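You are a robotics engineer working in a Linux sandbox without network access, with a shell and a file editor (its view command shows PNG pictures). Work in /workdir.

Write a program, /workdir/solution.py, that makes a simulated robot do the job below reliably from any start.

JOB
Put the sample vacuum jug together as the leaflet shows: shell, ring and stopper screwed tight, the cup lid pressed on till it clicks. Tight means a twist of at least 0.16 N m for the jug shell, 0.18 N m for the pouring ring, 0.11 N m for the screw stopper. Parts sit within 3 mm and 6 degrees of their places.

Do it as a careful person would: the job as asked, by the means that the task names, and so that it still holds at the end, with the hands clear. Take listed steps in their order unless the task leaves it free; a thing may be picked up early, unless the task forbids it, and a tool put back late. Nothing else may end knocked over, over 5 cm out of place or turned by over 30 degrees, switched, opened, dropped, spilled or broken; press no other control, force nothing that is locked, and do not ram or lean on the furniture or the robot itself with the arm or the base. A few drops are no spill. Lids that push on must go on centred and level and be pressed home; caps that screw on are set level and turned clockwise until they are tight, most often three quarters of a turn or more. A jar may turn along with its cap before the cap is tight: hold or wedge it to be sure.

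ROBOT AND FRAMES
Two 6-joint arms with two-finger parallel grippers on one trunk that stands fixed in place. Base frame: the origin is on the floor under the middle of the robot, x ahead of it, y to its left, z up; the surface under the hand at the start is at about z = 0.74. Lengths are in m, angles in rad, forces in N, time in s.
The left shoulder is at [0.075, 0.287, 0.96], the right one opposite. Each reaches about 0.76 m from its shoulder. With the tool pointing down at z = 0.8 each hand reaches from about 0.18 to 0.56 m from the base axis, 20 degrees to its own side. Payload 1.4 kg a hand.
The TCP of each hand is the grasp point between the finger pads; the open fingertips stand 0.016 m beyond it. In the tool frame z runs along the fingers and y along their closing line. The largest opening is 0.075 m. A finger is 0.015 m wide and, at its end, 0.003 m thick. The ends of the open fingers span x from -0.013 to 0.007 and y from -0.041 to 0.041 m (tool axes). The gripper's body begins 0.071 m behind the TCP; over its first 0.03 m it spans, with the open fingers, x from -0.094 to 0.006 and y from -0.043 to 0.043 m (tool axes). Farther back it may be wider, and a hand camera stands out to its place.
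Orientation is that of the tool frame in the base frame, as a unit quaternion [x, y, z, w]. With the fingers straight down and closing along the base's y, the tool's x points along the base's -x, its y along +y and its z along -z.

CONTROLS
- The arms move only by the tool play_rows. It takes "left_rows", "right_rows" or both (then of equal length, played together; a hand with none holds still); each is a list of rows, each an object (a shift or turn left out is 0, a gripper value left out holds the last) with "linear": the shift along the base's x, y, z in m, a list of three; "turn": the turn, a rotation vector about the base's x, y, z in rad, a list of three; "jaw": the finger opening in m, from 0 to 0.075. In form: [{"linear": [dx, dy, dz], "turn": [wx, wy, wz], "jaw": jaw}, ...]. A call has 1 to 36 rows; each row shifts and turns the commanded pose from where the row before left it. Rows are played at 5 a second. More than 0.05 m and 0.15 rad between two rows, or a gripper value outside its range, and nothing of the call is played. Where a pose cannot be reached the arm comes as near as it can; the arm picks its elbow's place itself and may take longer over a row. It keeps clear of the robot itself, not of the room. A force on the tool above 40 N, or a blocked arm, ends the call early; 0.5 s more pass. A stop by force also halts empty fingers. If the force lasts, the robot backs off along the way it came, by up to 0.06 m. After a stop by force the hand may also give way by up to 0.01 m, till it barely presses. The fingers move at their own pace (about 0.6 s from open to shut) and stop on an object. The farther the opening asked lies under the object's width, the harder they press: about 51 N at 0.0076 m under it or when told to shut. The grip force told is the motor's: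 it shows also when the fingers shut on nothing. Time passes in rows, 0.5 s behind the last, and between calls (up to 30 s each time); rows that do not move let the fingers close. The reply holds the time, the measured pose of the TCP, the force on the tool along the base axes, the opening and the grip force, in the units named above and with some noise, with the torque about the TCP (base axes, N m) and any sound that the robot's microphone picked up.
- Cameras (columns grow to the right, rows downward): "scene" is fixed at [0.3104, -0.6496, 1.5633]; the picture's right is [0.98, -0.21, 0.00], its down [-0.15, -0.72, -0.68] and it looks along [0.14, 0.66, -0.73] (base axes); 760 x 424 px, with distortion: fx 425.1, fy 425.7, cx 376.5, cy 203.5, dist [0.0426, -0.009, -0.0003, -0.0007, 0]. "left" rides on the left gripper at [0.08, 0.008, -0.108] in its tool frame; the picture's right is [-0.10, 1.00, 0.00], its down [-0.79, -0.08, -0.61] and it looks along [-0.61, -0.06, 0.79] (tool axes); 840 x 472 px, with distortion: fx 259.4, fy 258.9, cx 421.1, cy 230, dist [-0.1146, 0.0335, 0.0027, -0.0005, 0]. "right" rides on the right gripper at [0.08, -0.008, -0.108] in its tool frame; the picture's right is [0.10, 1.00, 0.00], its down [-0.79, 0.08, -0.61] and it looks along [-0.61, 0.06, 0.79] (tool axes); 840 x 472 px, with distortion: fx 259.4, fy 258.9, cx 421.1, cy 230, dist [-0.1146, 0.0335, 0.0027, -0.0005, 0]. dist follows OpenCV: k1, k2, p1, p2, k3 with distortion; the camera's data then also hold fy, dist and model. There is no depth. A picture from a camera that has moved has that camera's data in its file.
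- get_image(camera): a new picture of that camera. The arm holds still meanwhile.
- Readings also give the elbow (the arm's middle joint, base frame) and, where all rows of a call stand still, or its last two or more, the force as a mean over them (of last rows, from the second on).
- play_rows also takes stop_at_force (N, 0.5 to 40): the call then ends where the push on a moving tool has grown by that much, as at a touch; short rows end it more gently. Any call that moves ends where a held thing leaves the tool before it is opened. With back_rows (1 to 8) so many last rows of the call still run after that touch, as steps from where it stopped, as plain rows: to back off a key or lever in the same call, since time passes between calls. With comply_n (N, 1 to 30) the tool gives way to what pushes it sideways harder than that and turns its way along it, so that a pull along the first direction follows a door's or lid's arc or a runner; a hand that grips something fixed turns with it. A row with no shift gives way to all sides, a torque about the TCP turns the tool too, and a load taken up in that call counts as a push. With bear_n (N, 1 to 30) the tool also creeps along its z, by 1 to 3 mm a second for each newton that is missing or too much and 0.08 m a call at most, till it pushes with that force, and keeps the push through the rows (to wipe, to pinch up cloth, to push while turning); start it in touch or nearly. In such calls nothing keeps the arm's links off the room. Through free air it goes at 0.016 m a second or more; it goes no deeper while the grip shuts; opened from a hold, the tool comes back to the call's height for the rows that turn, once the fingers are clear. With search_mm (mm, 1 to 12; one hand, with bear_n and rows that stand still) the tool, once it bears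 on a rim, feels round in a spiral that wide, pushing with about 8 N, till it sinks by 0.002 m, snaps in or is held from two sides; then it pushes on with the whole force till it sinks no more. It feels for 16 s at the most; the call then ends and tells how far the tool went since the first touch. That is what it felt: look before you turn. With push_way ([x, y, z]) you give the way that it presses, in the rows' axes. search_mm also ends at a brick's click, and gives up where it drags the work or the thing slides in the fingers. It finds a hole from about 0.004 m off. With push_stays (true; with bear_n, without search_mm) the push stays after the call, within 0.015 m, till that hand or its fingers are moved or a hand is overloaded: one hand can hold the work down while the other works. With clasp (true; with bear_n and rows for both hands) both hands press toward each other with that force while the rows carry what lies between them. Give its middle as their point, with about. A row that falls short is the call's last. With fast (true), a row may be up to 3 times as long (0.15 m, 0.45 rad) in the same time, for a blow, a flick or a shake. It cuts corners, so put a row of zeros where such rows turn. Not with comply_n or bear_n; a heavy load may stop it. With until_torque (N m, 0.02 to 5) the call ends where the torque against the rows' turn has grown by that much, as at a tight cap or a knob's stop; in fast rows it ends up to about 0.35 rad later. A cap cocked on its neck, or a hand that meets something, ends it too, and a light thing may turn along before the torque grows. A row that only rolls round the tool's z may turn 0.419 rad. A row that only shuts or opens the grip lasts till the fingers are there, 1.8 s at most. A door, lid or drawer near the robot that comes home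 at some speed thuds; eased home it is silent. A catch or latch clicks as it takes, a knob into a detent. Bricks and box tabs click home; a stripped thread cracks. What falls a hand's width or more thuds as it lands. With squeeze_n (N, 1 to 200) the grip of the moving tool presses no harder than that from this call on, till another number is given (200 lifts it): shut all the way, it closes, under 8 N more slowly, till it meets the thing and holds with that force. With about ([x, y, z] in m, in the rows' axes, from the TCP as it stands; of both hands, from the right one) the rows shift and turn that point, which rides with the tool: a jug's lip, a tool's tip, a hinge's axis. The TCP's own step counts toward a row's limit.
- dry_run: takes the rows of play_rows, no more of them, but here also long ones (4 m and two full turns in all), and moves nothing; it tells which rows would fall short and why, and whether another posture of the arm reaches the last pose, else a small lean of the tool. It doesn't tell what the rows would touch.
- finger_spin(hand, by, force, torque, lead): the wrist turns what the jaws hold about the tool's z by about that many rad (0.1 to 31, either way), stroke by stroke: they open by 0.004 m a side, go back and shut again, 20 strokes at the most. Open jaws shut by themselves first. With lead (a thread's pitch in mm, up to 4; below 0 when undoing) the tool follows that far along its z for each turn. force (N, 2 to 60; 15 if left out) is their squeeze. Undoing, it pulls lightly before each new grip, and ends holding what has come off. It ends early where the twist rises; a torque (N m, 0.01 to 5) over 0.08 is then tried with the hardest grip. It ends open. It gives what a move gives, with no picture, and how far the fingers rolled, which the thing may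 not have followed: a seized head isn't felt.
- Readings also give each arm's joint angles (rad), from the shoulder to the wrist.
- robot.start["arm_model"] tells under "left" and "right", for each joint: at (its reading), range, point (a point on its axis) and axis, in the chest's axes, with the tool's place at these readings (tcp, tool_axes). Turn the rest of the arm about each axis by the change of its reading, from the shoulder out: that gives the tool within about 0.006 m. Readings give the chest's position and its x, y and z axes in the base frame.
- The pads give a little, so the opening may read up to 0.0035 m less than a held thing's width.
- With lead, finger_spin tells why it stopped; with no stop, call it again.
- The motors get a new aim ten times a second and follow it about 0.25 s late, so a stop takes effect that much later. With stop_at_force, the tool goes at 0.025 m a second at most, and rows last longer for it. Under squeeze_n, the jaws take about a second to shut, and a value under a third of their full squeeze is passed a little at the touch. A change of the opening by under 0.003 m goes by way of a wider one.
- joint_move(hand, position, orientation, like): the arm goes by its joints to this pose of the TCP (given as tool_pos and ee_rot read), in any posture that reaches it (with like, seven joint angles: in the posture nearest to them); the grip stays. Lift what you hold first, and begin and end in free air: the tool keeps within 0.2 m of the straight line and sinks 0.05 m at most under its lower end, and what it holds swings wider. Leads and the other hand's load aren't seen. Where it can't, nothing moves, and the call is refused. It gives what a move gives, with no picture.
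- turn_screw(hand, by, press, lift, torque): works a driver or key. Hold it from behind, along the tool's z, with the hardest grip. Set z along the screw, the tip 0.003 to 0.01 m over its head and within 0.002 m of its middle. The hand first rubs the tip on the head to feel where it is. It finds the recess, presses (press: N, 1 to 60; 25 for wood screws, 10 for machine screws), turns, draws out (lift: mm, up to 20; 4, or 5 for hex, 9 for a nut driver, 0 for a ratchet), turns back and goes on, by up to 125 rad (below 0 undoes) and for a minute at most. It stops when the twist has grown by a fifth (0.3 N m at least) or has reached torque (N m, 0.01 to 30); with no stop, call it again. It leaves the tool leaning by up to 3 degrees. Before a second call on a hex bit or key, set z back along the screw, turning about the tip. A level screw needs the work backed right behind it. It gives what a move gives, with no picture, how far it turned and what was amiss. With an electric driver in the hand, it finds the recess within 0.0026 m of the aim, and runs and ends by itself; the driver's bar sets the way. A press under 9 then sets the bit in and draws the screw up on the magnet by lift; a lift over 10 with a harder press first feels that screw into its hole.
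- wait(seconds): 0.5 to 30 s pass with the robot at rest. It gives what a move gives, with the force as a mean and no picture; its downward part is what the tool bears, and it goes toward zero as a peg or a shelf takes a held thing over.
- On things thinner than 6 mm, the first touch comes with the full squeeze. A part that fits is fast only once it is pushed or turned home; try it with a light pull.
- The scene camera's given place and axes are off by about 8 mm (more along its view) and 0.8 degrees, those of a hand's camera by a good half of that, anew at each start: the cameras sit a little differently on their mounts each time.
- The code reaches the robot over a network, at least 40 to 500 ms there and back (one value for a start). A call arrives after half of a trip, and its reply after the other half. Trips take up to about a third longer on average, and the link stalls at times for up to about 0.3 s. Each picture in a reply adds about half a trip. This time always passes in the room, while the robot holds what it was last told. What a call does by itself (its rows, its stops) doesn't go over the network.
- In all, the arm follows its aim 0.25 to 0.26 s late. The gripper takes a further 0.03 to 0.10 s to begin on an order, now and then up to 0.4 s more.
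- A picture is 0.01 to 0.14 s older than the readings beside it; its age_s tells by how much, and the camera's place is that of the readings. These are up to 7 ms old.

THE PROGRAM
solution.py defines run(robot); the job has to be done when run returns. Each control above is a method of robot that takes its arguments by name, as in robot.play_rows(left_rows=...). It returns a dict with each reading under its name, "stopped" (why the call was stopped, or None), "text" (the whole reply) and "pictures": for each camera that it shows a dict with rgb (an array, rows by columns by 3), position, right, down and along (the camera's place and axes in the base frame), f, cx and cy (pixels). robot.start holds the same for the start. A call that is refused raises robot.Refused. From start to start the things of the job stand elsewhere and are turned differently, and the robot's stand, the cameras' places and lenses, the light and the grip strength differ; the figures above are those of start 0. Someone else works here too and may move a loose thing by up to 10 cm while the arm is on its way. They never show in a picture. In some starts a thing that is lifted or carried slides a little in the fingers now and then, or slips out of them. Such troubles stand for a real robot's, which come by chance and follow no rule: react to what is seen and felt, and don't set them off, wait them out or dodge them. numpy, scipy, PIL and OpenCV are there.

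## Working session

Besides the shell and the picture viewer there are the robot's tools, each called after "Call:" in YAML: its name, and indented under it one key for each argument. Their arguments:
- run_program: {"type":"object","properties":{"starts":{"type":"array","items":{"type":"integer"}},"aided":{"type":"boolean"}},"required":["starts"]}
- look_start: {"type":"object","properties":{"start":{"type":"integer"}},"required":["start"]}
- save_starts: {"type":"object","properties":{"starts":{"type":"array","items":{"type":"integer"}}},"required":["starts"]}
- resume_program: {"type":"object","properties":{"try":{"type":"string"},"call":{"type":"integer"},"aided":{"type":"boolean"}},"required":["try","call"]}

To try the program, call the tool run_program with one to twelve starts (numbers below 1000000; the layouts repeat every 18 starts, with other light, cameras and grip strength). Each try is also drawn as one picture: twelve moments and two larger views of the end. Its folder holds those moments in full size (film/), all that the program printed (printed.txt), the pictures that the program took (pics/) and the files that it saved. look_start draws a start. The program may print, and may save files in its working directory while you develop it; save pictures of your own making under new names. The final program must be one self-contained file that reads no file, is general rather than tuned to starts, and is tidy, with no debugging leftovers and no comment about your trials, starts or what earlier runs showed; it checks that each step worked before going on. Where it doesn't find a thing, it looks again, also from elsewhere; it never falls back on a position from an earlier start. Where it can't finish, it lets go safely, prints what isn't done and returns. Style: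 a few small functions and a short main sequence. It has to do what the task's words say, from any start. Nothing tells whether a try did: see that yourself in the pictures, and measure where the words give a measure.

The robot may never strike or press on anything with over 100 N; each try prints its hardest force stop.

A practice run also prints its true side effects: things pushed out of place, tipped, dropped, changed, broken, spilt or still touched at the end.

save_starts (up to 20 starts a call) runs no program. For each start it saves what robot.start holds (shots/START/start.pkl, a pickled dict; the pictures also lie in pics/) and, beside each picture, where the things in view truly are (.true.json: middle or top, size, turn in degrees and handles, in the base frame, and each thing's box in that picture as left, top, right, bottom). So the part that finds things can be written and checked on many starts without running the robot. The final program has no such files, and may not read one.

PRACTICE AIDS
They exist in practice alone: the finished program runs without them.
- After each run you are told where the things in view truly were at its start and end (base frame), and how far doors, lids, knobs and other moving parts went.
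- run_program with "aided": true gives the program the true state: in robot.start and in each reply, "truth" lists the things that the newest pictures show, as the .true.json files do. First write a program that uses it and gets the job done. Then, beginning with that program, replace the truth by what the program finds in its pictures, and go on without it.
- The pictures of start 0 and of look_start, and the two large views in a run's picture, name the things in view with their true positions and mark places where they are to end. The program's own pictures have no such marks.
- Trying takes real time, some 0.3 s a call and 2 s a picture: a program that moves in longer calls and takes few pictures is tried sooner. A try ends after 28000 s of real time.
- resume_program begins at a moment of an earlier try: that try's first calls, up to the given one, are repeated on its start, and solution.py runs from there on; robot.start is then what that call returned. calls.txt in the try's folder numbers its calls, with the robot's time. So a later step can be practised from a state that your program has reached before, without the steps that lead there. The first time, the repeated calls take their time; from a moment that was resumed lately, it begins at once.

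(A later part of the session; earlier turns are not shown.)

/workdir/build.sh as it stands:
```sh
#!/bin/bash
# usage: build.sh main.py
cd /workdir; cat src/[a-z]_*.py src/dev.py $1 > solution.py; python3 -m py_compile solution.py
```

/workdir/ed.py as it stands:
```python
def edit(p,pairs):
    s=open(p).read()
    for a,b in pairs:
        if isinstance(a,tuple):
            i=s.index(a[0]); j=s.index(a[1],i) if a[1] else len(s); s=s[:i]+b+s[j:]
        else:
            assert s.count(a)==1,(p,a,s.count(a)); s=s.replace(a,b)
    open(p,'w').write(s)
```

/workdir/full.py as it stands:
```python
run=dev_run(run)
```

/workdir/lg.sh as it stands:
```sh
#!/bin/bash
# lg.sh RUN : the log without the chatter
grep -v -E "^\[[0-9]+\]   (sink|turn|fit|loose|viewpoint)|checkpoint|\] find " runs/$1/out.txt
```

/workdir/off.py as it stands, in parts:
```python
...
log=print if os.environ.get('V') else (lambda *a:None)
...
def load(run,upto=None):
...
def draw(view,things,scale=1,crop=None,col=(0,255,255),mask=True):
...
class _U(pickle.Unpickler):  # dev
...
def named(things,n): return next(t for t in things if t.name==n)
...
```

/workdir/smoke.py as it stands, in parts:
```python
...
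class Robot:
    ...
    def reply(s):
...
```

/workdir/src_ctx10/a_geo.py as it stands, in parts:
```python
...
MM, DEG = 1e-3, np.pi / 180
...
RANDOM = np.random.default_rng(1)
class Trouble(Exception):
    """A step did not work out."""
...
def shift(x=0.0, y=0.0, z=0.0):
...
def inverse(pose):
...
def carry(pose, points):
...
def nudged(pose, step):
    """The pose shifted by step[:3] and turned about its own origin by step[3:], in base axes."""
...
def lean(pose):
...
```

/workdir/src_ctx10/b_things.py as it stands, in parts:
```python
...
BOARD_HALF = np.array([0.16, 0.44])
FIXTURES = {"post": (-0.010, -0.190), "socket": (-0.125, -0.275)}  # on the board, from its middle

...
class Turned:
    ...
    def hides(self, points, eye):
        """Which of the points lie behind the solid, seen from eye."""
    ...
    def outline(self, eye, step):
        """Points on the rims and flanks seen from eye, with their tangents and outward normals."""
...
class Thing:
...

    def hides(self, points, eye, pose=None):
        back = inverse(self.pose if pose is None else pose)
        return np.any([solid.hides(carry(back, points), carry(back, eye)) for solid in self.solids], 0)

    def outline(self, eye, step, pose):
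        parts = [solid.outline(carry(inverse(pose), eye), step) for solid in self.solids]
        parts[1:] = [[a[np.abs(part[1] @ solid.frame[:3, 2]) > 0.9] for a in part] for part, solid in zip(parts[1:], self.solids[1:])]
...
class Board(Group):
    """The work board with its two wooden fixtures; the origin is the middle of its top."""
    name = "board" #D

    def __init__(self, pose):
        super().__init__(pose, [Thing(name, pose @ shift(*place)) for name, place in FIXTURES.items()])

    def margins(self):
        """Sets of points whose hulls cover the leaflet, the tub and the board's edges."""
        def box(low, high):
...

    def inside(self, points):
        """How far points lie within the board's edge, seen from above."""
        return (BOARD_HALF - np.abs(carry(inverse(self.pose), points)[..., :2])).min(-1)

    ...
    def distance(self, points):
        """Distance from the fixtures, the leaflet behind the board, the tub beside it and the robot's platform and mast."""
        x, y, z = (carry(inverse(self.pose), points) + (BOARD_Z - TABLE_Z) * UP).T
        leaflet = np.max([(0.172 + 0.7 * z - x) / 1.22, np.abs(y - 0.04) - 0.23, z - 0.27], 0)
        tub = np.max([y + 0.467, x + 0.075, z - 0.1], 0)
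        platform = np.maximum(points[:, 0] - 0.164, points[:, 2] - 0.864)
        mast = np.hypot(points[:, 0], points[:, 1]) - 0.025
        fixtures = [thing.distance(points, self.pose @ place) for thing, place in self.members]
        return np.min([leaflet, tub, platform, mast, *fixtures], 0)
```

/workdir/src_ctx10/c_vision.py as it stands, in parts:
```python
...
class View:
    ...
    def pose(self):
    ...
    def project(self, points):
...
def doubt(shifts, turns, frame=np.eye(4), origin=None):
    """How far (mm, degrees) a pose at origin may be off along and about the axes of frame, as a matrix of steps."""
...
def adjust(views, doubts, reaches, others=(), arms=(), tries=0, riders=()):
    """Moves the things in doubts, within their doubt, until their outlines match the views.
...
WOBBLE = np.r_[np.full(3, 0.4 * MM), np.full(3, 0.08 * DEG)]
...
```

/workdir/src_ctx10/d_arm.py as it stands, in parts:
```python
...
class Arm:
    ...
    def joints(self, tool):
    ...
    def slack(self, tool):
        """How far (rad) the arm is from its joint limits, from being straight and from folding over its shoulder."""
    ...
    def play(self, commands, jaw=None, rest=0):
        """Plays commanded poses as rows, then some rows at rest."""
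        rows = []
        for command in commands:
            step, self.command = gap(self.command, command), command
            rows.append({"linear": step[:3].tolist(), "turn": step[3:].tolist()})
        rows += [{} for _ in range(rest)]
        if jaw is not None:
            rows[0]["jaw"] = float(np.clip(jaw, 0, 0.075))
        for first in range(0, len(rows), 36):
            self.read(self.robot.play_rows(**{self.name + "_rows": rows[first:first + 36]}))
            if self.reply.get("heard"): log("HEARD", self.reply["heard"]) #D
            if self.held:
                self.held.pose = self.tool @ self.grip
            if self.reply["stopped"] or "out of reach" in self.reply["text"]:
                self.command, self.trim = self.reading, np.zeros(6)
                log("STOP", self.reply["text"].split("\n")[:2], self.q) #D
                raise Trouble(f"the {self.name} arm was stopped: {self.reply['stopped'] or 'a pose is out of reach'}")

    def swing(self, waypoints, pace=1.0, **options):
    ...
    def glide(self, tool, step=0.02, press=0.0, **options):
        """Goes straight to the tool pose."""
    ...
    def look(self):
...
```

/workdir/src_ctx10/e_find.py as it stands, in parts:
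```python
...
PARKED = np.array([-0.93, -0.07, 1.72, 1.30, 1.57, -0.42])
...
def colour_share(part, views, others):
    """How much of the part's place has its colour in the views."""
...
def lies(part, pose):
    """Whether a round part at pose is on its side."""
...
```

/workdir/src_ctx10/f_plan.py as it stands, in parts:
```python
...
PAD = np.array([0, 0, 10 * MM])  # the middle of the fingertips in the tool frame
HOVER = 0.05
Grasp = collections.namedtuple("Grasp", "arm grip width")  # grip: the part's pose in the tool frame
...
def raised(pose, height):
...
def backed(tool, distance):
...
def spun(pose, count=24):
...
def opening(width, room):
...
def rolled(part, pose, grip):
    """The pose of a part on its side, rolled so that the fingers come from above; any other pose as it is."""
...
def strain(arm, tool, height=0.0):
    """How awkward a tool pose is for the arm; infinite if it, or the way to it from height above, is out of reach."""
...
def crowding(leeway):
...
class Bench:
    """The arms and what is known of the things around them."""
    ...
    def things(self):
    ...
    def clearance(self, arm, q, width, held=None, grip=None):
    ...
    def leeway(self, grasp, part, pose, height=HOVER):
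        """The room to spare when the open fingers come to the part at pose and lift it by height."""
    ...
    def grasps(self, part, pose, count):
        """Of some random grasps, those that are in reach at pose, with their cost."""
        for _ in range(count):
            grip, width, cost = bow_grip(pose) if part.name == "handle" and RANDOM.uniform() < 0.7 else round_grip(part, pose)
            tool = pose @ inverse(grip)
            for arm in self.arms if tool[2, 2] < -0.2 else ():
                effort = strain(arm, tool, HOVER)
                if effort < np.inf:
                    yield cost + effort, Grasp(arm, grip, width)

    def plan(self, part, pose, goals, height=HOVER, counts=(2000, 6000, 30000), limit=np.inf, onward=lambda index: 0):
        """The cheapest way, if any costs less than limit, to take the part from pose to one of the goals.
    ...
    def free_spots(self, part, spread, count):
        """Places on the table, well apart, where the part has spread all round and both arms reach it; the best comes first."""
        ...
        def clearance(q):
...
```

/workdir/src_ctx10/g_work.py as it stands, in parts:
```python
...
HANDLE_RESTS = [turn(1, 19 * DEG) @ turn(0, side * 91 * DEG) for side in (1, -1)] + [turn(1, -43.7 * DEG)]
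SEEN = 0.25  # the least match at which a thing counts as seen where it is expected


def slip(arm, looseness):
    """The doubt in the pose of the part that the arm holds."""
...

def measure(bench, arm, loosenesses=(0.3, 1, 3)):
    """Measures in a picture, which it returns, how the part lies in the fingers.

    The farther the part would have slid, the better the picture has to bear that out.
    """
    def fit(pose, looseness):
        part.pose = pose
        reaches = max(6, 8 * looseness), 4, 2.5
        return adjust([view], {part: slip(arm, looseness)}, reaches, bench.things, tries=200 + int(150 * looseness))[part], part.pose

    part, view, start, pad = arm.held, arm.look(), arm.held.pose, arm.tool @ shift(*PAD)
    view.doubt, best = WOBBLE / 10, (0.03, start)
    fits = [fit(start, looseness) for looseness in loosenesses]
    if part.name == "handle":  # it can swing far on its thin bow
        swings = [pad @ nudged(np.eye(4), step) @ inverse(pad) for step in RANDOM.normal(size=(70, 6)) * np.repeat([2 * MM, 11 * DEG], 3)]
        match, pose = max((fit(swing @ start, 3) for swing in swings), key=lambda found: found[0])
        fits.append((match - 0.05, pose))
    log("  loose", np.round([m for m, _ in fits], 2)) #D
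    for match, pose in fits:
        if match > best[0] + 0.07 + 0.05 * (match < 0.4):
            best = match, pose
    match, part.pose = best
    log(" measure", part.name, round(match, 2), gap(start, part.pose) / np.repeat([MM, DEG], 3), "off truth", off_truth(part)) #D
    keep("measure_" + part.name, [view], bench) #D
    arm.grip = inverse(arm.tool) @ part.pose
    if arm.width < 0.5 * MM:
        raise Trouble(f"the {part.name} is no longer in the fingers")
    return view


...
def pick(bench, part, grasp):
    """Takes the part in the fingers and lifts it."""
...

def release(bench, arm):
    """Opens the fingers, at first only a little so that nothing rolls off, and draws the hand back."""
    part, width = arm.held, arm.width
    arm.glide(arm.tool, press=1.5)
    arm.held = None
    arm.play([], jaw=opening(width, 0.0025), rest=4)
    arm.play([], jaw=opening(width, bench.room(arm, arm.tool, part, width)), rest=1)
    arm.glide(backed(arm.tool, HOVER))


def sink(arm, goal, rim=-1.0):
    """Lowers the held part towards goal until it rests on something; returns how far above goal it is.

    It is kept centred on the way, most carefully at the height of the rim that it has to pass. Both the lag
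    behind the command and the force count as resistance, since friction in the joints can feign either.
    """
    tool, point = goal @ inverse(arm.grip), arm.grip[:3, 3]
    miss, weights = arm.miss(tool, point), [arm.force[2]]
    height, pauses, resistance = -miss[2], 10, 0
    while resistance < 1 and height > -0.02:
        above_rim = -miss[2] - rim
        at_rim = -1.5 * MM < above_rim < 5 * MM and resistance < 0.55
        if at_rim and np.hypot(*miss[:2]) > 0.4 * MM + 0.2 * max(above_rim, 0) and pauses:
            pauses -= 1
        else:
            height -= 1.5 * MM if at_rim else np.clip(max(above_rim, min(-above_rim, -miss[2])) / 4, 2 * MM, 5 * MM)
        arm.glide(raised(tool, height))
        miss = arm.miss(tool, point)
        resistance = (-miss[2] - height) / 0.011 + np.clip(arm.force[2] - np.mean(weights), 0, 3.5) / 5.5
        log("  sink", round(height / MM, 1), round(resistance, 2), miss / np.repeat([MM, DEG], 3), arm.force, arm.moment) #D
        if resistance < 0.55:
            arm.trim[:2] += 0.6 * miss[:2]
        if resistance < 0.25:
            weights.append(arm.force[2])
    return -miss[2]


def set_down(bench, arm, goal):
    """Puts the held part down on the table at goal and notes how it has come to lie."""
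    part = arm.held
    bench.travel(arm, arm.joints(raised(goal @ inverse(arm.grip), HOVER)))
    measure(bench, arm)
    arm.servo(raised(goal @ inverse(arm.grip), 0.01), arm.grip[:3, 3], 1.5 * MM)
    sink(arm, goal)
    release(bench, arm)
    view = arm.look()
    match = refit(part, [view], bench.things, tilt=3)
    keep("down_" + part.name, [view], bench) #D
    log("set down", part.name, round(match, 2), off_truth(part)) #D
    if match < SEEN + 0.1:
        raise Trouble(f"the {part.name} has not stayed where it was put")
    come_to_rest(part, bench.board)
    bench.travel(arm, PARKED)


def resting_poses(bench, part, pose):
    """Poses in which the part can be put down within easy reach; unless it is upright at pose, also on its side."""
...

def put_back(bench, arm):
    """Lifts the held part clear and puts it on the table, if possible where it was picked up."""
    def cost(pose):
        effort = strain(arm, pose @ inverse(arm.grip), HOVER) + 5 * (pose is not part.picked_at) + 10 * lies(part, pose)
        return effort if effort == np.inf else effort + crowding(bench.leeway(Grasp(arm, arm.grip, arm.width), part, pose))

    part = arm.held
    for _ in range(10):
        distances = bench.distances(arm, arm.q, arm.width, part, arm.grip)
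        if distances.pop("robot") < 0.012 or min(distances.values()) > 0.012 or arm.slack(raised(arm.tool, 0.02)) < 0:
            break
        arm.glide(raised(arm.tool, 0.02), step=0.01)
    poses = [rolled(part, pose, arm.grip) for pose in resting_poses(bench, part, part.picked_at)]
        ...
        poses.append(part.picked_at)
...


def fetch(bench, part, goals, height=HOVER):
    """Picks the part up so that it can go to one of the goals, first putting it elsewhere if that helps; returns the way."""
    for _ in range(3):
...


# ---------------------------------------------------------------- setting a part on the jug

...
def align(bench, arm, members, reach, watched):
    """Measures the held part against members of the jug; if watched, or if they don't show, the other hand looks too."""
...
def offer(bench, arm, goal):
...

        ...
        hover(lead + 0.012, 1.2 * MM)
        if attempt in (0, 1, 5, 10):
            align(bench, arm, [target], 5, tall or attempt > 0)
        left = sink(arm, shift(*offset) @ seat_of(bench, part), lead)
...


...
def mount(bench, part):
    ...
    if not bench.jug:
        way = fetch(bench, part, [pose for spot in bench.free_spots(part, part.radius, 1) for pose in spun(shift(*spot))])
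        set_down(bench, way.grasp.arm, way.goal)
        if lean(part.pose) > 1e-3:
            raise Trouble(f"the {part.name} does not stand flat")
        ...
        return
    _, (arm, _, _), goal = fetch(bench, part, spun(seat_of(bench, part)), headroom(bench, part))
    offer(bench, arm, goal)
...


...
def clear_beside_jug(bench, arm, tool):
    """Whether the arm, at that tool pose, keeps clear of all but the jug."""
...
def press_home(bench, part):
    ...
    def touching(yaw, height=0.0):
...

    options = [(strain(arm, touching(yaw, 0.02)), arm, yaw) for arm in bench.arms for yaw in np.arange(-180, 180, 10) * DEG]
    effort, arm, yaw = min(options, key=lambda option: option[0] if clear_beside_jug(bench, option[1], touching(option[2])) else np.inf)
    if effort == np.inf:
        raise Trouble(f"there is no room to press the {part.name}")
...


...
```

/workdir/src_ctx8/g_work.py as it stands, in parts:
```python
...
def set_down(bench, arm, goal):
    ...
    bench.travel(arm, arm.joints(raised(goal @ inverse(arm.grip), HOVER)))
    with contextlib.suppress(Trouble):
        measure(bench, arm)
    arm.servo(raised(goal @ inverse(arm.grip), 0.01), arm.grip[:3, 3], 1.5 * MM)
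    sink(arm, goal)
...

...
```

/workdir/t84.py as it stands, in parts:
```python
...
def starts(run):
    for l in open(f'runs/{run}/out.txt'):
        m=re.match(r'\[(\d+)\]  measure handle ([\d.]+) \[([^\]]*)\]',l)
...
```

```bash
cd /workdir && cat > e30.py <<'E'
from ed import edit
edit('src/g_work.py',[
(('def measure(bench, arm','    log(" measure", part.name'),'''def measure(bench, arm, loosenesses=(0.3, 1, 3)):
    """Measures in a picture, which it returns, how the part lies in the fingers.

    The farther the part would have slid, the better the picture has to bear that out.
    """
    def fit(pose, looseness):
        part.pose = pose
        reaches = max(6, 8 * looseness), 4, 2.5
        match = adjust([view], {part: slip(arm, looseness)}, reaches, bench.things, tries=200 + int(150 * looseness))[part]
        return Fit(match, match * len(view.outline(part, part.pose, bench.things)[0]), part.pose)

    part, view, start, pad = arm.held, arm.look(), arm.held.pose, arm.tool @ shift(*PAD)
    view.doubt, best = WOBBLE / 10, Fit(0.03, 0, start)
    fits = [fit(start, looseness) for looseness in loosenesses]
    if part.name == "handle" and fits[-1].match < 0.66:  # it can swing far on its thin bow
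        steps = [RANDOM.normal(size=6) * np.repeat([2 * MM, spread], 3) for spread in np.linspace(7, 27, 130) * DEG]
        swung = [fit(pad @ nudged(np.eye(4), step) @ inverse(pad) @ start, 3) for step in steps]
        found = max(swung, key=lambda found: found.hits * (1 - 0.2 / (found.match + 0.01)))
        fits.append(Fit(found.match - 0.05, found.hits / 1.1, found.pose))
    log("  loose", [(round(float(m), 2), round(h)) for m, h, _ in fits]) #D
    for found in fits:
        if found.match > best.match + 0.07 + 0.05 * (found.match < 0.4) and found.hits > 1.1 * best.hits:
            best = found
    part.pose = best.pose
    match = best.match #D
'''),
('''SEEN = 0.25  # the least match at which a thing counts as seen where it is expected
''','''SEEN = 0.25  # the least match at which a thing counts as seen where it is expected
Fit = collections.namedtuple("Fit", "match hits pose")  # the share and the number of outline points that lie on edges
'''),
(('def release(bench, arm):','def sink('),'''def release(bench, arm):
    """Opens the fingers, at first only a little so that nothing rolls off, and draws the hand back or, for want of room, up."""
    def room(tool):
        return min(bench.clearance(arm, arm.joints(tool), arm.width), arm.slack(tool) / 4, 6 * MM)

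    part, width = arm.held, arm.width
    with contextlib.suppress(Trouble):
        arm.glide(arm.tool, press=1.5)
    arm.held = None
    arm.play([], jaw=opening(width, 0.0025), rest=4)
    arm.play([], jaw=opening(width, bench.room(arm, arm.tool, part, width)), rest=1)
    ways = [raised(backed(arm.tool, back * HOVER), up * HOVER) for back, up in ((1, 0), (0.7, 0.5), (0.35, 0.85), (0, 1))]
    log("  ways back", np.round([room(way) / MM for way in ways], 1)) #D
    arm.glide(max(ways, key=room))


'''),
(('def put_back(bench, arm):','    part = arm.held\n    for _ in range(10)'),'''def effort(bench, arm, pose, height=HOVER):
    """How hard it is to bring the held part, as it now lies in the fingers, down to pose from height above."""
    cost = strain(arm, pose @ inverse(arm.grip), height)
    return cost if cost == np.inf else cost + crowding(bench.leeway(Grasp(arm, arm.grip, arm.width), arm.held, pose, height))


def put_back(bench, arm):
    """Lifts the held part clear and puts it on the table, if possible where it was picked up."""
    def cost(pose):
        return effort(bench, arm, pose) + 5 * (pose is not part.picked_at) + 10 * lies(part, pose)

'''),
(('def fetch(bench, part','# ---------------------------------------------------------------- setting a part'),'''def take(bench, part, way, goals, height=HOVER):
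    """Picks the part up; returns the arm and the way's goal or, if that has got out of reach, the easiest of the goals."""
    arm = way.grasp.arm
    pick(bench, part, way.grasp)
    if effort(bench, arm, way.goal, height) < np.inf:
        return arm, way.goal
    log("other goal", part.name) #D
    return arm, min([way.goal, *(rolled(part, goal, arm.grip) for goal in goals)], key=lambda goal: effort(bench, arm, goal, height))


def fetch(bench, part, goals, height=HOVER):
    """Picks the part up so that it can go to one of the goals, first putting it elsewhere if that helps; returns the arm and the goal."""
    for _ in range(4):
        way = bench.plan(part, part.pose, goals, height)
        if way.cost > 3.5:
            stops = resting_poses(bench, part, part.pose)
            onward = functools.cache(lambda index: 1 + bench.plan(part, stops[index], goals, height, (400,), 6).cost)
            relay = bench.plan(part, part.pose, stops, limit=way.cost, onward=onward)
            if relay.grasp:
                set_down(bench, *take(bench, part, relay, stops))
                continue
        if not way.grasp:
            break
        return take(bench, part, way, goals, height)
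    raise Trouble(f"the {part.name} is out of reach")


'''),
('''        way = fetch(bench, part, [pose for spot in bench.free_spots(part, part.radius, 1) for pose in spun(shift(*spot))])
        set_down(bench, way.grasp.arm, way.goal)
''','''        set_down(bench, *fetch(bench, part, [pose for spot in bench.free_spots(part, part.radius, 1) for pose in spun(shift(*spot))]))
'''),
('    _, (arm, _, _), goal = fetch(','    arm, goal = fetch('),
('''        if attempt in (0, 1, 5, 10):
''','''        if attempt in (5, 10):
            align(bench, arm, bench.jug, 14, False)
        if attempt in (0, 1, 5, 10):
'''),
('''    effort, arm, yaw = min(options, key=lambda option: option[0] if clear_beside_jug(bench, option[1], touching(option[2])) else np.inf)
    if effort == np.inf:''','''    cost, arm, yaw = min(options, key=lambda option: option[0] if clear_beside_jug(bench, option[1], touching(option[2])) else np.inf)
    if cost == np.inf:'''),
])
edit('src/d_arm.py',[('''            if self.reply["stopped"] or "out of reach" in self.reply["text"]:
                self.command, self.trim = self.reading, np.zeros(6)
                log("STOP", self.reply["text"].split("\\n")[:2], self.q) #D
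''','''            if self.reply["stopped"] or commands and "out of reach" in self.reply["text"]:
                self.command, self.trim = self.reading, np.zeros(6)
                log("STOP", self.reply["text"].split("\\n")[:2], self.q) #D
''')])
edit('src/h_main.py',[('''            release(bench, arm)
''','''            with contextlib.suppress(Trouble):
                release(bench, arm)
''')])
edit('src/f_plan.py',[('''                effort = strain(arm, tool, HOVER)
                if effort < np.inf:
                    yield cost + effort, Grasp(arm, grip, width)''','''                total = cost + strain(arm, tool, HOVER)
                if total < np.inf:
                    yield total, Grasp(arm, grip, width)''')])
E
python3 e30.py && ./build.sh full.py && sed -n 15,48p src/g_work.py && cat > t85.py <<'E'
from off import *
from off import _U
# which way back would be chosen after each release in normal runs?
import collections
for run in sys.argv[1:]:
    res=[]
    for f in sorted(glob.glob(f'runs/{run}/keep/*inspect_*.pkl')+glob.glob(f'runs/{run}/keep/*down_*.pkl')):
        name=f.split('_')[-1][:-4]
        if 'inspect' in f and name in [r[0] for r in res if r[1]=='i']: continue
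        n,truth,(views,things)=_U(open(f,'rb')).load()
        if not views: continue
        arm=views[0].arm
        b=Bench.__new__(Bench); b.board=things[0]; b.parts={t.name:t for t in things[1:]}; b.jug=[]
        import copy
        o=copy.copy(arm); o.side=-arm.side; o.q=PARKED; o.foot=np.eye(4); o.errors=arm.errors*0; b.arms=[arm,o]
        tool=backed(arm.tool,-HOVER)
        room=lambda t:min(b.clearance(arm,arm.joints(t),arm.width),arm.slack(t)/4,9*MM)
        r=[round(room(raised(backed(tool,back*HOVER),up*HOVER))/MM) for back,up in ((1,0),(.7,.5),(.35,.85),(0,1))]
        res.append((name,'i' if 'inspect' in f else 'd',r))
    print(run,[(n,k,r) for n,k,r in res if r[0]<9],flush=True)
E
OMP_NUM_THREADS=1 timeout 550 python3 t85.py $(cd runs; ls -d 022_start* 020_start9*)
```

```text
    return doubt(np.array([1.5, 1, 1.5]) * looseness, np.array([1.5, 2, 1.5]) * looseness, arm.tool @ shift(*PAD), arm.held.pose[:3, 3])


def measure(bench, arm, loosenesses=(0.3, 1, 3)):
    """Measures in a picture, which it returns, how the part lies in the fingers.

    The farther the part would have slid, the better the picture has to bear that out.
    """
    def fit(pose, looseness):
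        part.pose = pose
        reaches = max(6, 8 * looseness), 4, 2.5
        match = adjust([view], {part: slip(arm, looseness)}, reaches, bench.things, tries=200 + int(150 * looseness))[part]
        return Fit(match, match * len(view.outline(part, part.pose, bench.things)[0]), part.pose)

    part, view, start, pad = arm.held, arm.look(), arm.held.pose, arm.tool @ shift(*PAD)
    view.doubt, best = WOBBLE / 10, Fit(0.03, 0, start)
    fits = [fit(start, looseness) for looseness in loosenesses]
    if part.name == "handle" and fits[-1].match < 0.66:  # it can swing far on its thin bow
        steps = [RANDOM.normal(size=6) * np.repeat([2 * MM, spread], 3) for spread in np.linspace(7, 27, 130) * DEG]
        swung = [fit(pad @ nudged(np.eye(4), step) @ inverse(pad) @ start, 3) for step in steps]
        found = max(swung, key=lambda found: found.hits * (1 - 0.2 / (found.match + 0.01)))
        fits.append(Fit(found.match - 0.05, found.hits / 1.1, found.pose))
    log("  loose", [(round(float(m), 2), round(h)) for m, h, _ in fits]) #D
    for found in fits:
        if found.match > best.match + 0.07 + 0.05 * (found.match < 0.4) and found.hits > 1.1 * best.hits:
            best = found
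    part.pose = best.pose
    match = best.match #D
    log(" measure", part.name, round(match, 2), gap(start, part.pose) / np.repeat([MM, DEG], 3), "off truth", off_truth(part)) #D
    keep("measure_" + part.name, [view], bench) #D
    arm.grip = inverse(arm.tool) @ part.pose
    if arm.width < 0.5 * MM:
        raise Trouble(f"the {part.name} is no longer in the fingers")
    return view
020_start90 []
020_start91 []
020_start92 []
020_start93 []
020_start94 []
020_start95 []
020_start96 []
020_start97 []
020_start98 []
020_start99 []
022_start102 []
022_start103 []
022_start104 []
022_start105 []
022_start106 []
022_start107 []
022_start108 []
022_start109 [('handle', 'd', [-34, -15, 3, 9])]
022_start110 []
022_start111 []
022_start112 [('stopper', 'i', [6, 7, 7, 6])]
022_start113 []
```

```bash
cd /workdir && cat > e31.py <<'E'
from ed import edit
edit('src/g_work.py',[
('''    arm.grip = inverse(arm.tool) @ part.pose
    if arm.width < 0.5 * MM:
        raise Trouble(f"the {part.name} is no longer in the fingers")
    return view
''','''    arm.grip = inverse(arm.tool) @ part.pose
    return view
'''),
('''    part, view, start, pad = arm.held, arm.look()''','''    if arm.width < 0.5 * MM:
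        raise Trouble(f"the {arm.held.name} is no longer in the fingers")
    part, view, start, pad = arm.held, arm.look()'''),
])
E
python3 e31.py && ./build.sh full.py && cat > t86.py <<'E'
from off import *
from off import _U
import re,types
def starts(run):
    for l in open(f'runs/{run}/out.txt'):
        m=re.match(r'\[(\d+)\]  measure (\w+) ([\d.]+) \[([^\]]*)\]',l)
        if m: yield int(m[1]),m[2],float(m[3]),np.array(m[4].split(),float)*np.repeat([MM,DEG],3)
for run in sys.argv[1:]:
    for n,name,m0,step in starts(run):
        if (m0>0.6 or name!='handle') and np.abs(step[3:]).max()<2.5*DEG and np.abs(step[:3]).max()<3*MM: continue
        _,truth,(views,things)=_U(open(f'runs/{run}/keep/{n:03d}_measure_{name}.pkl','rb')).load()
        part=named(things[1:],name); v=views[0]; arm=v.arm; t=truth[name]
        if t['call']!=n or arm.width<0.001: continue
        err=lambda:(round(np.linalg.norm(carry(part.pose,part.middle)-t['centre'])/MM),round(lean(part.pose)/DEG-t['tilt']))
        old=err(); part.pose=nudged(part.pose,-step); e0=err(); t0=time.time()
        arm.look=lambda:v; arm.held=part; v.wobble=np.zeros(6)
        measure(types.SimpleNamespace(things=things),arm)
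        print(run[4:],n,name,'start',e0,'old',old,'new',err(),round(time.time()-t0),flush=True)
E
(OMP_NUM_THREADS=1 timeout 550 python3 t86.py 022_start10{2,3,4,5,9} 022_start113 022_start112 > o1.txt 2>&1 &  OMP_NUM_THREADS=1 timeout 550 python3 t86.py 022_start10{6,7,8} 022_start11{0,1} 020_start9{0,5,9} > o2.txt 2>&1; wait); cat o1.txt o2.txt
```

```text
start102 156 liner start (3, -2) old (2, -1) new (2, -1) 0
start102 421 handle start (3, -2) old (1, -1) new (1, -1) 0
start102 448 handle start (2, 0) old (3, 0) new (3, 0) 0
start103 566 ring start (7, -2) old (2, -1) new (2, -1) 0
start104 417 handle start (1, 0) old (2, 1) new (2, 1) 14
start104 421 handle start (1, 0) old (1, 0) new (1, 0) 14
start105 399 handle start (7, -7) old (2, 0) new (2, 0) 0
start109 383 handle start (31, 6) old (31, 23) new (3, -1) 12
start109 385 handle start (29, 19) old (28, 19) new (1, 0) 13
start113 120 liner start (3, 0) old (1, 0) new (1, 0) 0
start113 210 shell start (5, 0) old (2, 0) new (2, 0) 0
start113 360 handle start (26, 2) old (6, 12) new (2, 0) 12
start113 362 handle start (4, 12) old (5, 0) new (5, 0) 13
start112 403 handle start (3, 0) old (10, 11) new (4, 0) 10
start112 415 handle start (8, -6) old (13, 2) new (8, -6) 9
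start112 435 handle start (11, -10) old (18, 1) new (26, 5) 9
start112 499 handle start (16, -3) old (1, -1) new (15, -3) 9
start112 697 handle start (2, -1) old (2, -1) new (2, -1) 13
start112 701 handle start (3, -1) old (3, -1) new (3, -1) 13
start106 41 base start (4, -1) old (2, 0) new (2, -1) 0
start106 290 liner start (5, 0) old (1, 0) new (1, 0) 0
start106 551 handle start (3, -1) old (1, 1) new (5, 4) 12
start106 555 handle start (3, -3) old (3, -1) new (3, -3) 11
start108 473 handle start (33, -2) old (29, -2) new (29, -2) 0
start108 475 handle start (10, 2) old (6, 0) new (2, 0) 12
start108 505 handle start (12, -15) old (3, -1) new (8, -3) 12
start110 361 handle start (5, 0) old (2, 0) new (2, 0) 15
start110 366 handle start (4, 0) old (4, 0) new (4, 0) 14
start111 42 base start (4, 0) old (2, 0) new (2, 0) 0
start90 376 handle start (6, 4) old (8, 0) new (8, 0) 0
start90 401 handle start (18, -23) old (23, -21) new (2, -1) 11
start90 404 handle start (23, -24) old (9, -16) new (9, -16) 10
start90 408 handle start (10, -16) old (5, -10) new (5, -10) 10
start90 434 handle start (6, -11) old (3, -3) new (4, -3) 0
start95 271 shell start (11, -1) old (1, 0) new (1, 0) 0
start95 410 handle start (22, 3) old (19, 5) new (3, 0) 11
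start95 413 handle start (21, 7) old (21, 6) new (4, 0) 12
start95 532 handle start (1, 0) old (2, 0) new (2, 0) 12
start95 536 handle start (4, 0) old (2, 0) new (2, 0) 10
start99 516 handle start (5, -3) old (2, 0) new (4, -3) 11
```

```bash
cd /workdir && (python3 smoke.py 020_start91 360 4 shell_fast; python3 smoke.py 016_start40 860 4 stopper_fast; python3 smoke.py 016_start40 123 4 cushion_on) 2>&1 | cut -c1-160; for r in 106 108; do echo == $r; ./lg.sh 022_start$r | grep -B4 TROUBLE | grep -v "route\| jug " | cut -c1-190; done
```

```text
EXC
203
    raise Trouble(f"the {part.name} does not come tight")
solution.Trouble: the ring does not come tight


EXC
80
    raise Trouble(f"the {part.name} does not click")
solution.Trouble: the cup does not click


EXC
234
    raise Trouble(f"the {part.name} does not come tight")
solution.Trouble: the shell does not come tight


== 106
[95] plan liner 6000 6 17.56
[95] plan liner 30000 16 15.79
[97] pick liner left width 0.0345 tilt 37 match 0.22 moved [ 1.924  0.571 -0.409 -0.015 -0.    -3.021] off truth [0.737 4.357 0.249] lean 90.3/91 age 0
[97] TROUBLE the liner is not where it was
--
[134] plan liner 6000 10 14.88
[134] plan liner 30000 17 14.88
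[136] pick liner left width 0.0345 tilt 34 match 0.24 moved [ 1.784  0.91  -0.548 -0.028 -0.203 -2.77 ] off truth [ 1.104  4.326 -0.331] lean 90.6/91 age 0
[136] TROUBLE the liner is not where it was
--
[173] plan liner 30000 18 15.76
[175] pick liner left width 0.0345 tilt 29 match 0.33 moved [ 0.297  1.613 -0.382  0.009 -0.338 -0.061] off truth [-0.773  1.532 -0.532] lean 90.1/91 age 0
[178] STOP ['clock: 380.8', 'left_tool_pos: [0.1755, 0.2358, 0.7979]'] [0.617 0.347 2.396 0.825 1.841 0.781]
[178] TROUBLE the left arm was stopped: a pose is out of reach
--
[215] plan liner 6000 6 16.49
[215] plan liner 30000 9 15.16
[217] pick liner left width 0.0345 tilt 31 match 0.2 moved [ 3.348  2.315 -0.335  0.038 -1.204  0.021] off truth [ 2.334  1.769 -1.74 ] lean 91.3/91 age 0
[217] TROUBLE the liner is not where it was
== 108
[156]  measure seal 0.71 [-0.019 -0.121  0.05  -0.745 -0.14   0.004] off truth [ 0.849 -1.022 -0.181] lean 0.5/1 age 0
[157] HEARD thud
[157] STOP ['clock: 266.4', 'left_tool_pos: [0.3791, -0.0524, 0.9229]'] [ 0.848  0.567  1.337  0.8    1.562 -0.173]
[157] TROUBLE the left arm was stopped: stopped in row 11 (left hand): the held thing left the tool; the commanded pose is now the measured one
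--
[401] pick handle right width 0.012199999999999999 tilt 39 match 0.43 moved [ 2.213  1.685 -1.252 -1.108 -0.278 -0.279] off truth [ 3.176  2.638 -1.264] lean 92.3/92 age 0
[417]  at grasp [ 0.884  0.655 -1.275 -0.017  0.475 -0.128] [-1.1 -0.2 -1. ] [-5.756 -4.359 -2.016 -0.076  0.498 -0.468]
[418]  closed 0.0112 [ 0.6  0.1 -0.7]
[420]  measure handle 0.36 [ 11.031  17.781  12.275 -11.632  -4.663  29.583] off truth [18.828 -5.523 49.576] lean 99.9/93 age 0
[420] TROUBLE the handle is no longer in the fingers
[422] STOP ['clock: 687.5', 'left_tool_pos: [0.1998, 0.5176, 1.0159]'] [-0.933 -0.068  1.735  1.283  1.566 -0.42 ]
[422] TROUBLE the left arm was stopped: stopped in row 1 (right hand): the held thing left the tool; the commanded pose is now the measured one
--
[508]  measure handle 0.73 [-0.178 -0.222 -0.543 -0.584  0.421  0.377] off truth [ 2.087  2.471 -1.485] lean 0.9/3 age 0
[508]  aligned handle est [-0.633 -0.128 53.402] true [-29.   4.] (mid est [-27.76    4.753]) ages 0,0 off truth [ 1.966  2.341 -1.497] lean 1.0/3 age 0
[509] STOP ['clock: 894.4', 'left_tool_pos: [0.1986, 0.519, 1.0224]'] [ 0.905  0.266  2.858 -1.529  1.104  1.517]
[509] TROUBLE the right arm was stopped: a pose is out of reach
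[515]  measure handle 0.83 [-0.376 -0.16  -0.272  0.219 -0.112 -0.135] off truth [ 2.431  0.584 -2.027] lean 89.2/91 age 0
[517] STOP ['clock: 928.2', 'left_tool_pos: [0.1989, 0.5187, 1.0224]'] [0.532 0.849 1.386 0.502 1.658 0.019]
[517] TROUBLE the right arm was stopped: stopped in row 1 (right hand): the held thing left the tool; the commanded pose is now the measured one
--
[613] pick ring right width 0.059000000000000004 tilt 30 match 0.4 moved [ 1.543 -0.517 -2.06  -0.457  1.743 -0.   ] off truth [ 4.024  0.8   -2.069] lean 1.8/0 age 0
[616]  at grasp [ 0.395  0.043  0.72   0.231  0.127 -0.156] [-1.4  0.1  0.6] [-0.251  0.135 -1.262  0.     0.     0.   ]
[617]  closed 0.058 [0.2 0.  0.1]
[618] STOP ['clock: 1134.3', 'left_tool_pos: [0.1998, 0.5205, 1.0224]'] [0.278 0.361 2.107 0.15  1.869 0.468]
[618] TROUBLE the right arm was stopped: stopped in row 5 (right hand): the held thing left the tool; the commanded pose is now the measured one
```

```bash
cd /workdir && cat > t87.py <<'E'
from off import *
from off import _U
ims=[]
for run,tag in [a.split(':') for a in sys.argv[1:]]:
    f=glob.glob(f'runs/{run}/keep/{tag}*.pkl')[0]; name=f.split('_')[-1][:-4]
    n,truth,(views,things)=_U(open(f,'rb')).load(); p=named(things[1:],name)
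    print(f,truth[name]['centre'],colour_share(p,views,things),adjust(views,{p:doubt(0.1,0.1)},(4,2.5),things)[p])
    ims.append(draw(views[-1],[p]))
while len(ims)%2: ims.append(ims[-1]*0)
cv2.imwrite('v.png',np.vstack([np.hstack(ims[i:i+2]) for i in range(0,len(ims),2)]))
E
python3 t87.py 022_start106:097_hover 022_start106:217_hover; grep -h " pick " runs/02[02]_*/out.txt | awk '{for(i=1;i<=NF;i++) if($i=="match") print $(i+1), $3}' | sort -n | head -24 | tr '\n' ';'
```

```text
runs/022_start106/keep/097_hover_liner.pkl [0.242, 0.248, 0.779] 0.9586785 0.2246937713623047
runs/022_start106/keep/217_hover_liner.pkl [0.242, 0.248, 0.779] 0.96666664 0.1994488286037071
0.0 ring;0.01 cushion;0.01 handle;0.01 handle;0.01 handle;0.02 cushion;0.02 handle;0.03 handle;0.03 stopper;0.15 shell;0.2 liner;0.21 liner;0.22 handle;0.22 liner;0.24 liner;0.3 ring;0.31 ring;0.32 ring;0.32 stopper;0.33 handle;0.33 liner;0.34 ring;0.36 ring;0.37 ring;
```

View /workdir/v.png

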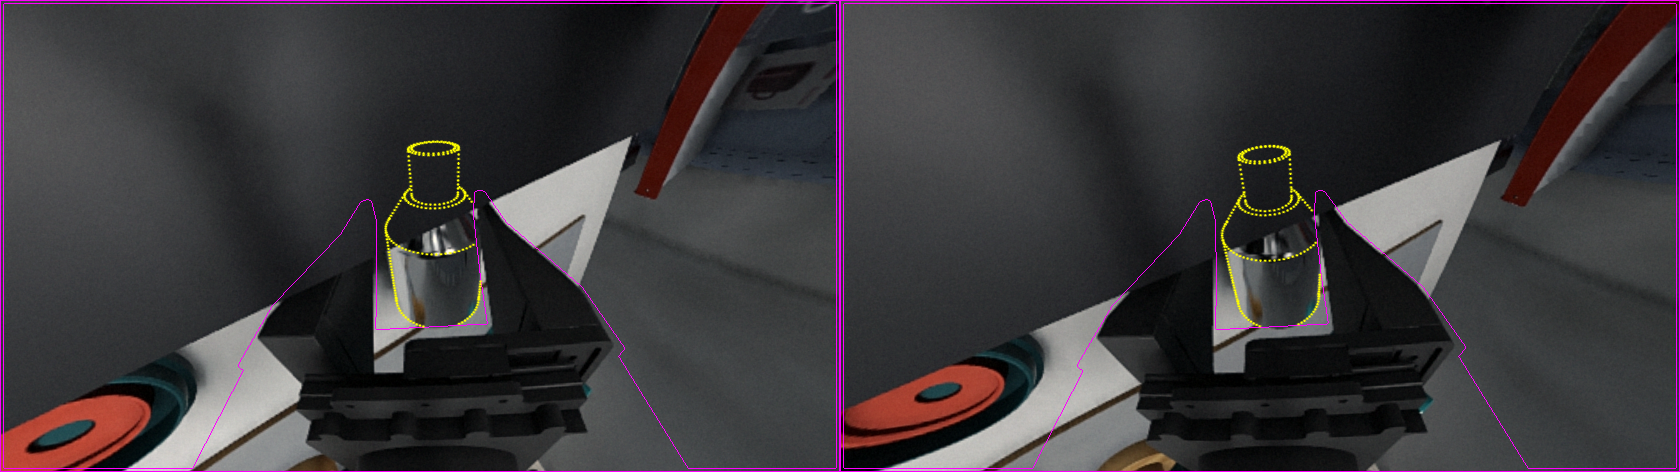

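```bash
cd /workdir && cat > e32.py <<'E'
from ed import edit
edit('src/b_things.py',[
('''FIXTURES = {''','''PLATFORM_X, PLATFORM_Z = 0.164, 0.864  # the upper front edge of the robot's platform
FIXTURES = {'''),
('''        platform = np.maximum(points[:, 0] - 0.164, points[:, 2] - 0.864)''','''        platform = np.maximum(points[:, 0] - PLATFORM_X, points[:, 2] - PLATFORM_Z)'''),
('''    def inside(self, points):''','''    def hides(self, points, eye, pose=None):
        x, _, z = (points - eye).T
        below_edge = (eye[0] < PLATFORM_X) & (z * (PLATFORM_X - eye[0]) < x * (PLATFORM_Z - eye[2])) & (points[:, 2] < PLATFORM_Z)
        return super().hides(points, eye, pose) | below_edge

    def inside(self, points):'''),
('''    """The work board with its two wooden fixtures; the origin is the middle of its top."""''','''    """The work board with its two wooden fixtures and its surroundings; the origin is the middle of its top."""'''),
])
E
python3 e32.py && sed -i 's/ims.append(draw(views\[-1\],\[p\]))/print(refit(p,views,things),(carry(p.pose,p.middle)-truth[name]["centre"])\/MM); ims.append(draw(views[-1],[things[0],p]))/' t87.py && python3 t87.py 022_start106:097_hover 022_start106:217_hover 022_start106:136_hover 022_start106:175_hover; cat > t88.py <<'E'
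from off import *
from off import _U
n,truth,(views,things)=_U(open('runs/022_start106/keep/032_survey.pkl','rb')).load()
print([np.round(v.pose[:3,3],2).tolist() for v in views])
ims=[]
for v in [v for v in views if v.pose[0,3]<0.19][:4]:
    im=draw(v,things)
    for u in v.project(np.array([(PLATFORM_X,y,PLATFORM_Z) for y in np.arange(-.6,.6,.01)])): cv2.circle(im,(int(u[0]),int(u[1])),2,(0,0,255),-1)
    ims.append(im)
while len(ims)%2: ims.append(ims[-1]*0)
if ims: cv2.imwrite('v2.png',np.vstack([np.hstack(ims[i:i+2]) for i in range(0,len(ims),2)]))
E
python3 t88.py
```

```text
runs/022_start106/keep/097_hover_liner.pkl [0.242, 0.248, 0.779] 0.9173569 0.5908314953111622
0.6146621704101562 [0.736 4.682 0.187]
runs/022_start106/keep/217_hover_liner.pkl [0.242, 0.248, 0.779] 0.93333334 0.532057523727417
0.5694625668409394 [ 3.741  1.926 -2.752]
runs/022_start106/keep/136_hover_liner.pkl [0.242, 0.248, 0.779] 0.92742276 0.6348635673522949
0.6474201202392578 [ 1.975  4.295 -1.092]
runs/022_start106/keep/175_hover_liner.pkl [0.242, 0.248, 0.779] 0.9586603 0.6530855139907525
0.6994131068990688 [ 0.537  1.758 -1.407]
[[0.21, 0.47, 1.11], [0.38, 0.48, 1.11], [0.43, 0.29, 1.1], [0.29, 0.02, 1.08], [0.27, 0.11, 1.09], [0.2, 0.19, 1.11], [0.27, 0.39, 1.11], [0.21, -0.47, 1.11], [0.37, -0.48, 1.11], [0.42, -0.3, 1.1], [0.29, -0.02, 1.09], [0.26, -0.11, 1.1], [0.19, -0.19, 1.11], [0.26, -0.4, 1.11]]
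```

View /workdir/v.png

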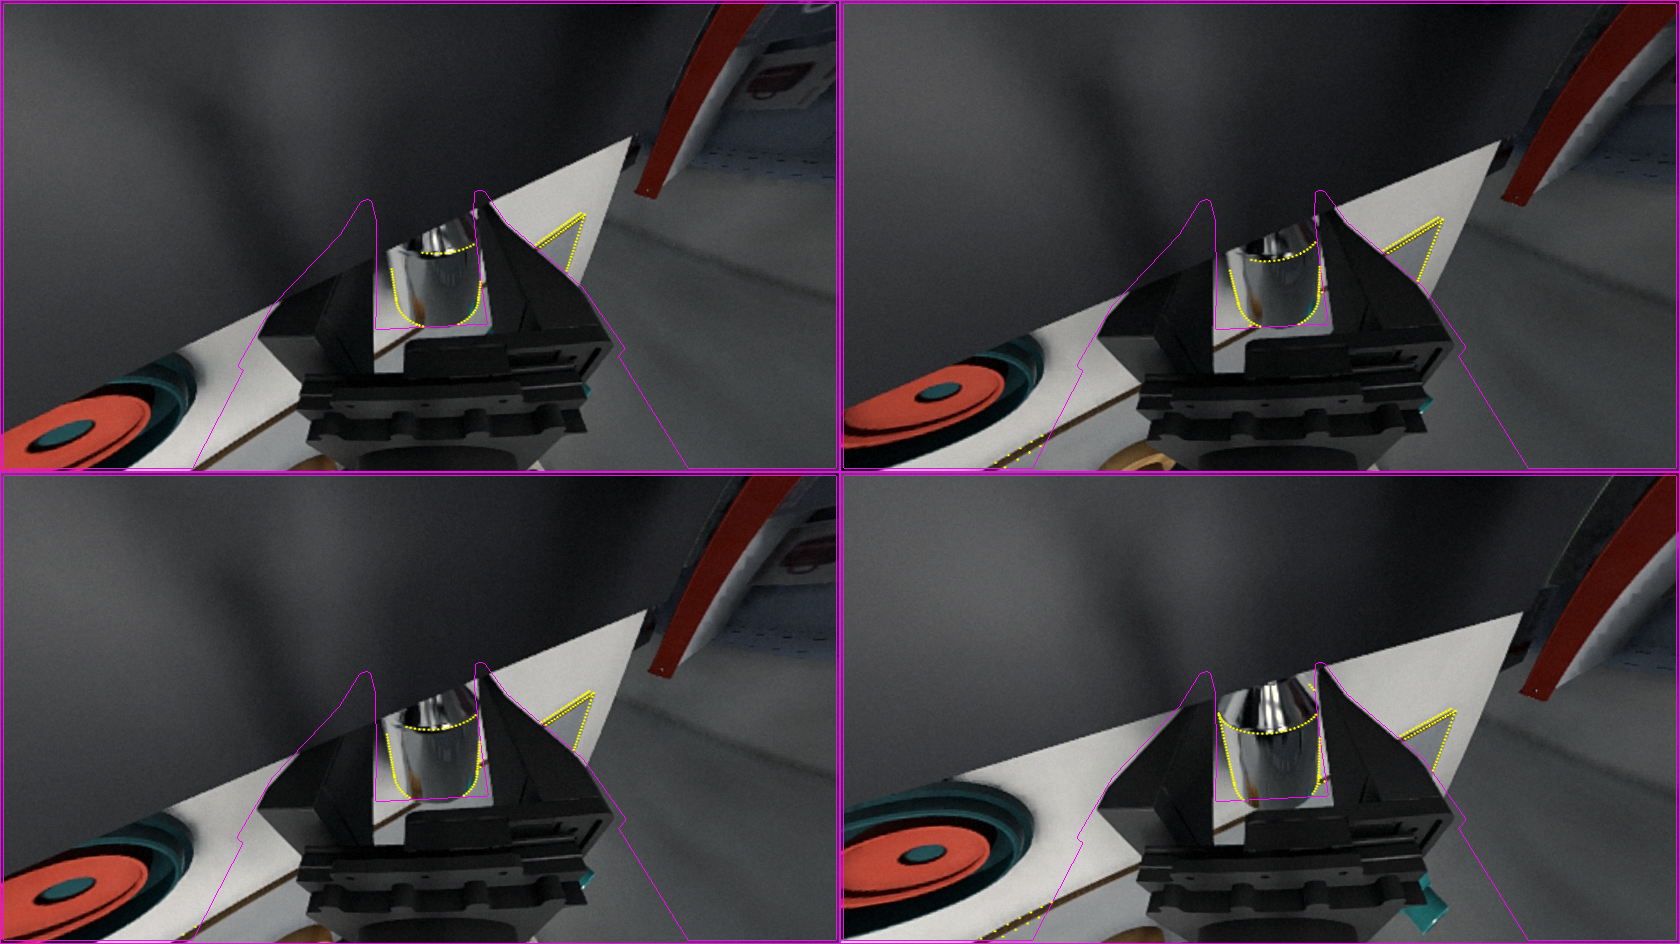

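```bash
cd /workdir && ./build.sh full.py && python3 smoke.py 020_start91 360 3 shell_fast | cut -c1-160
```

```text
EXC
203
solution.Trouble: the ring does not come tight
```

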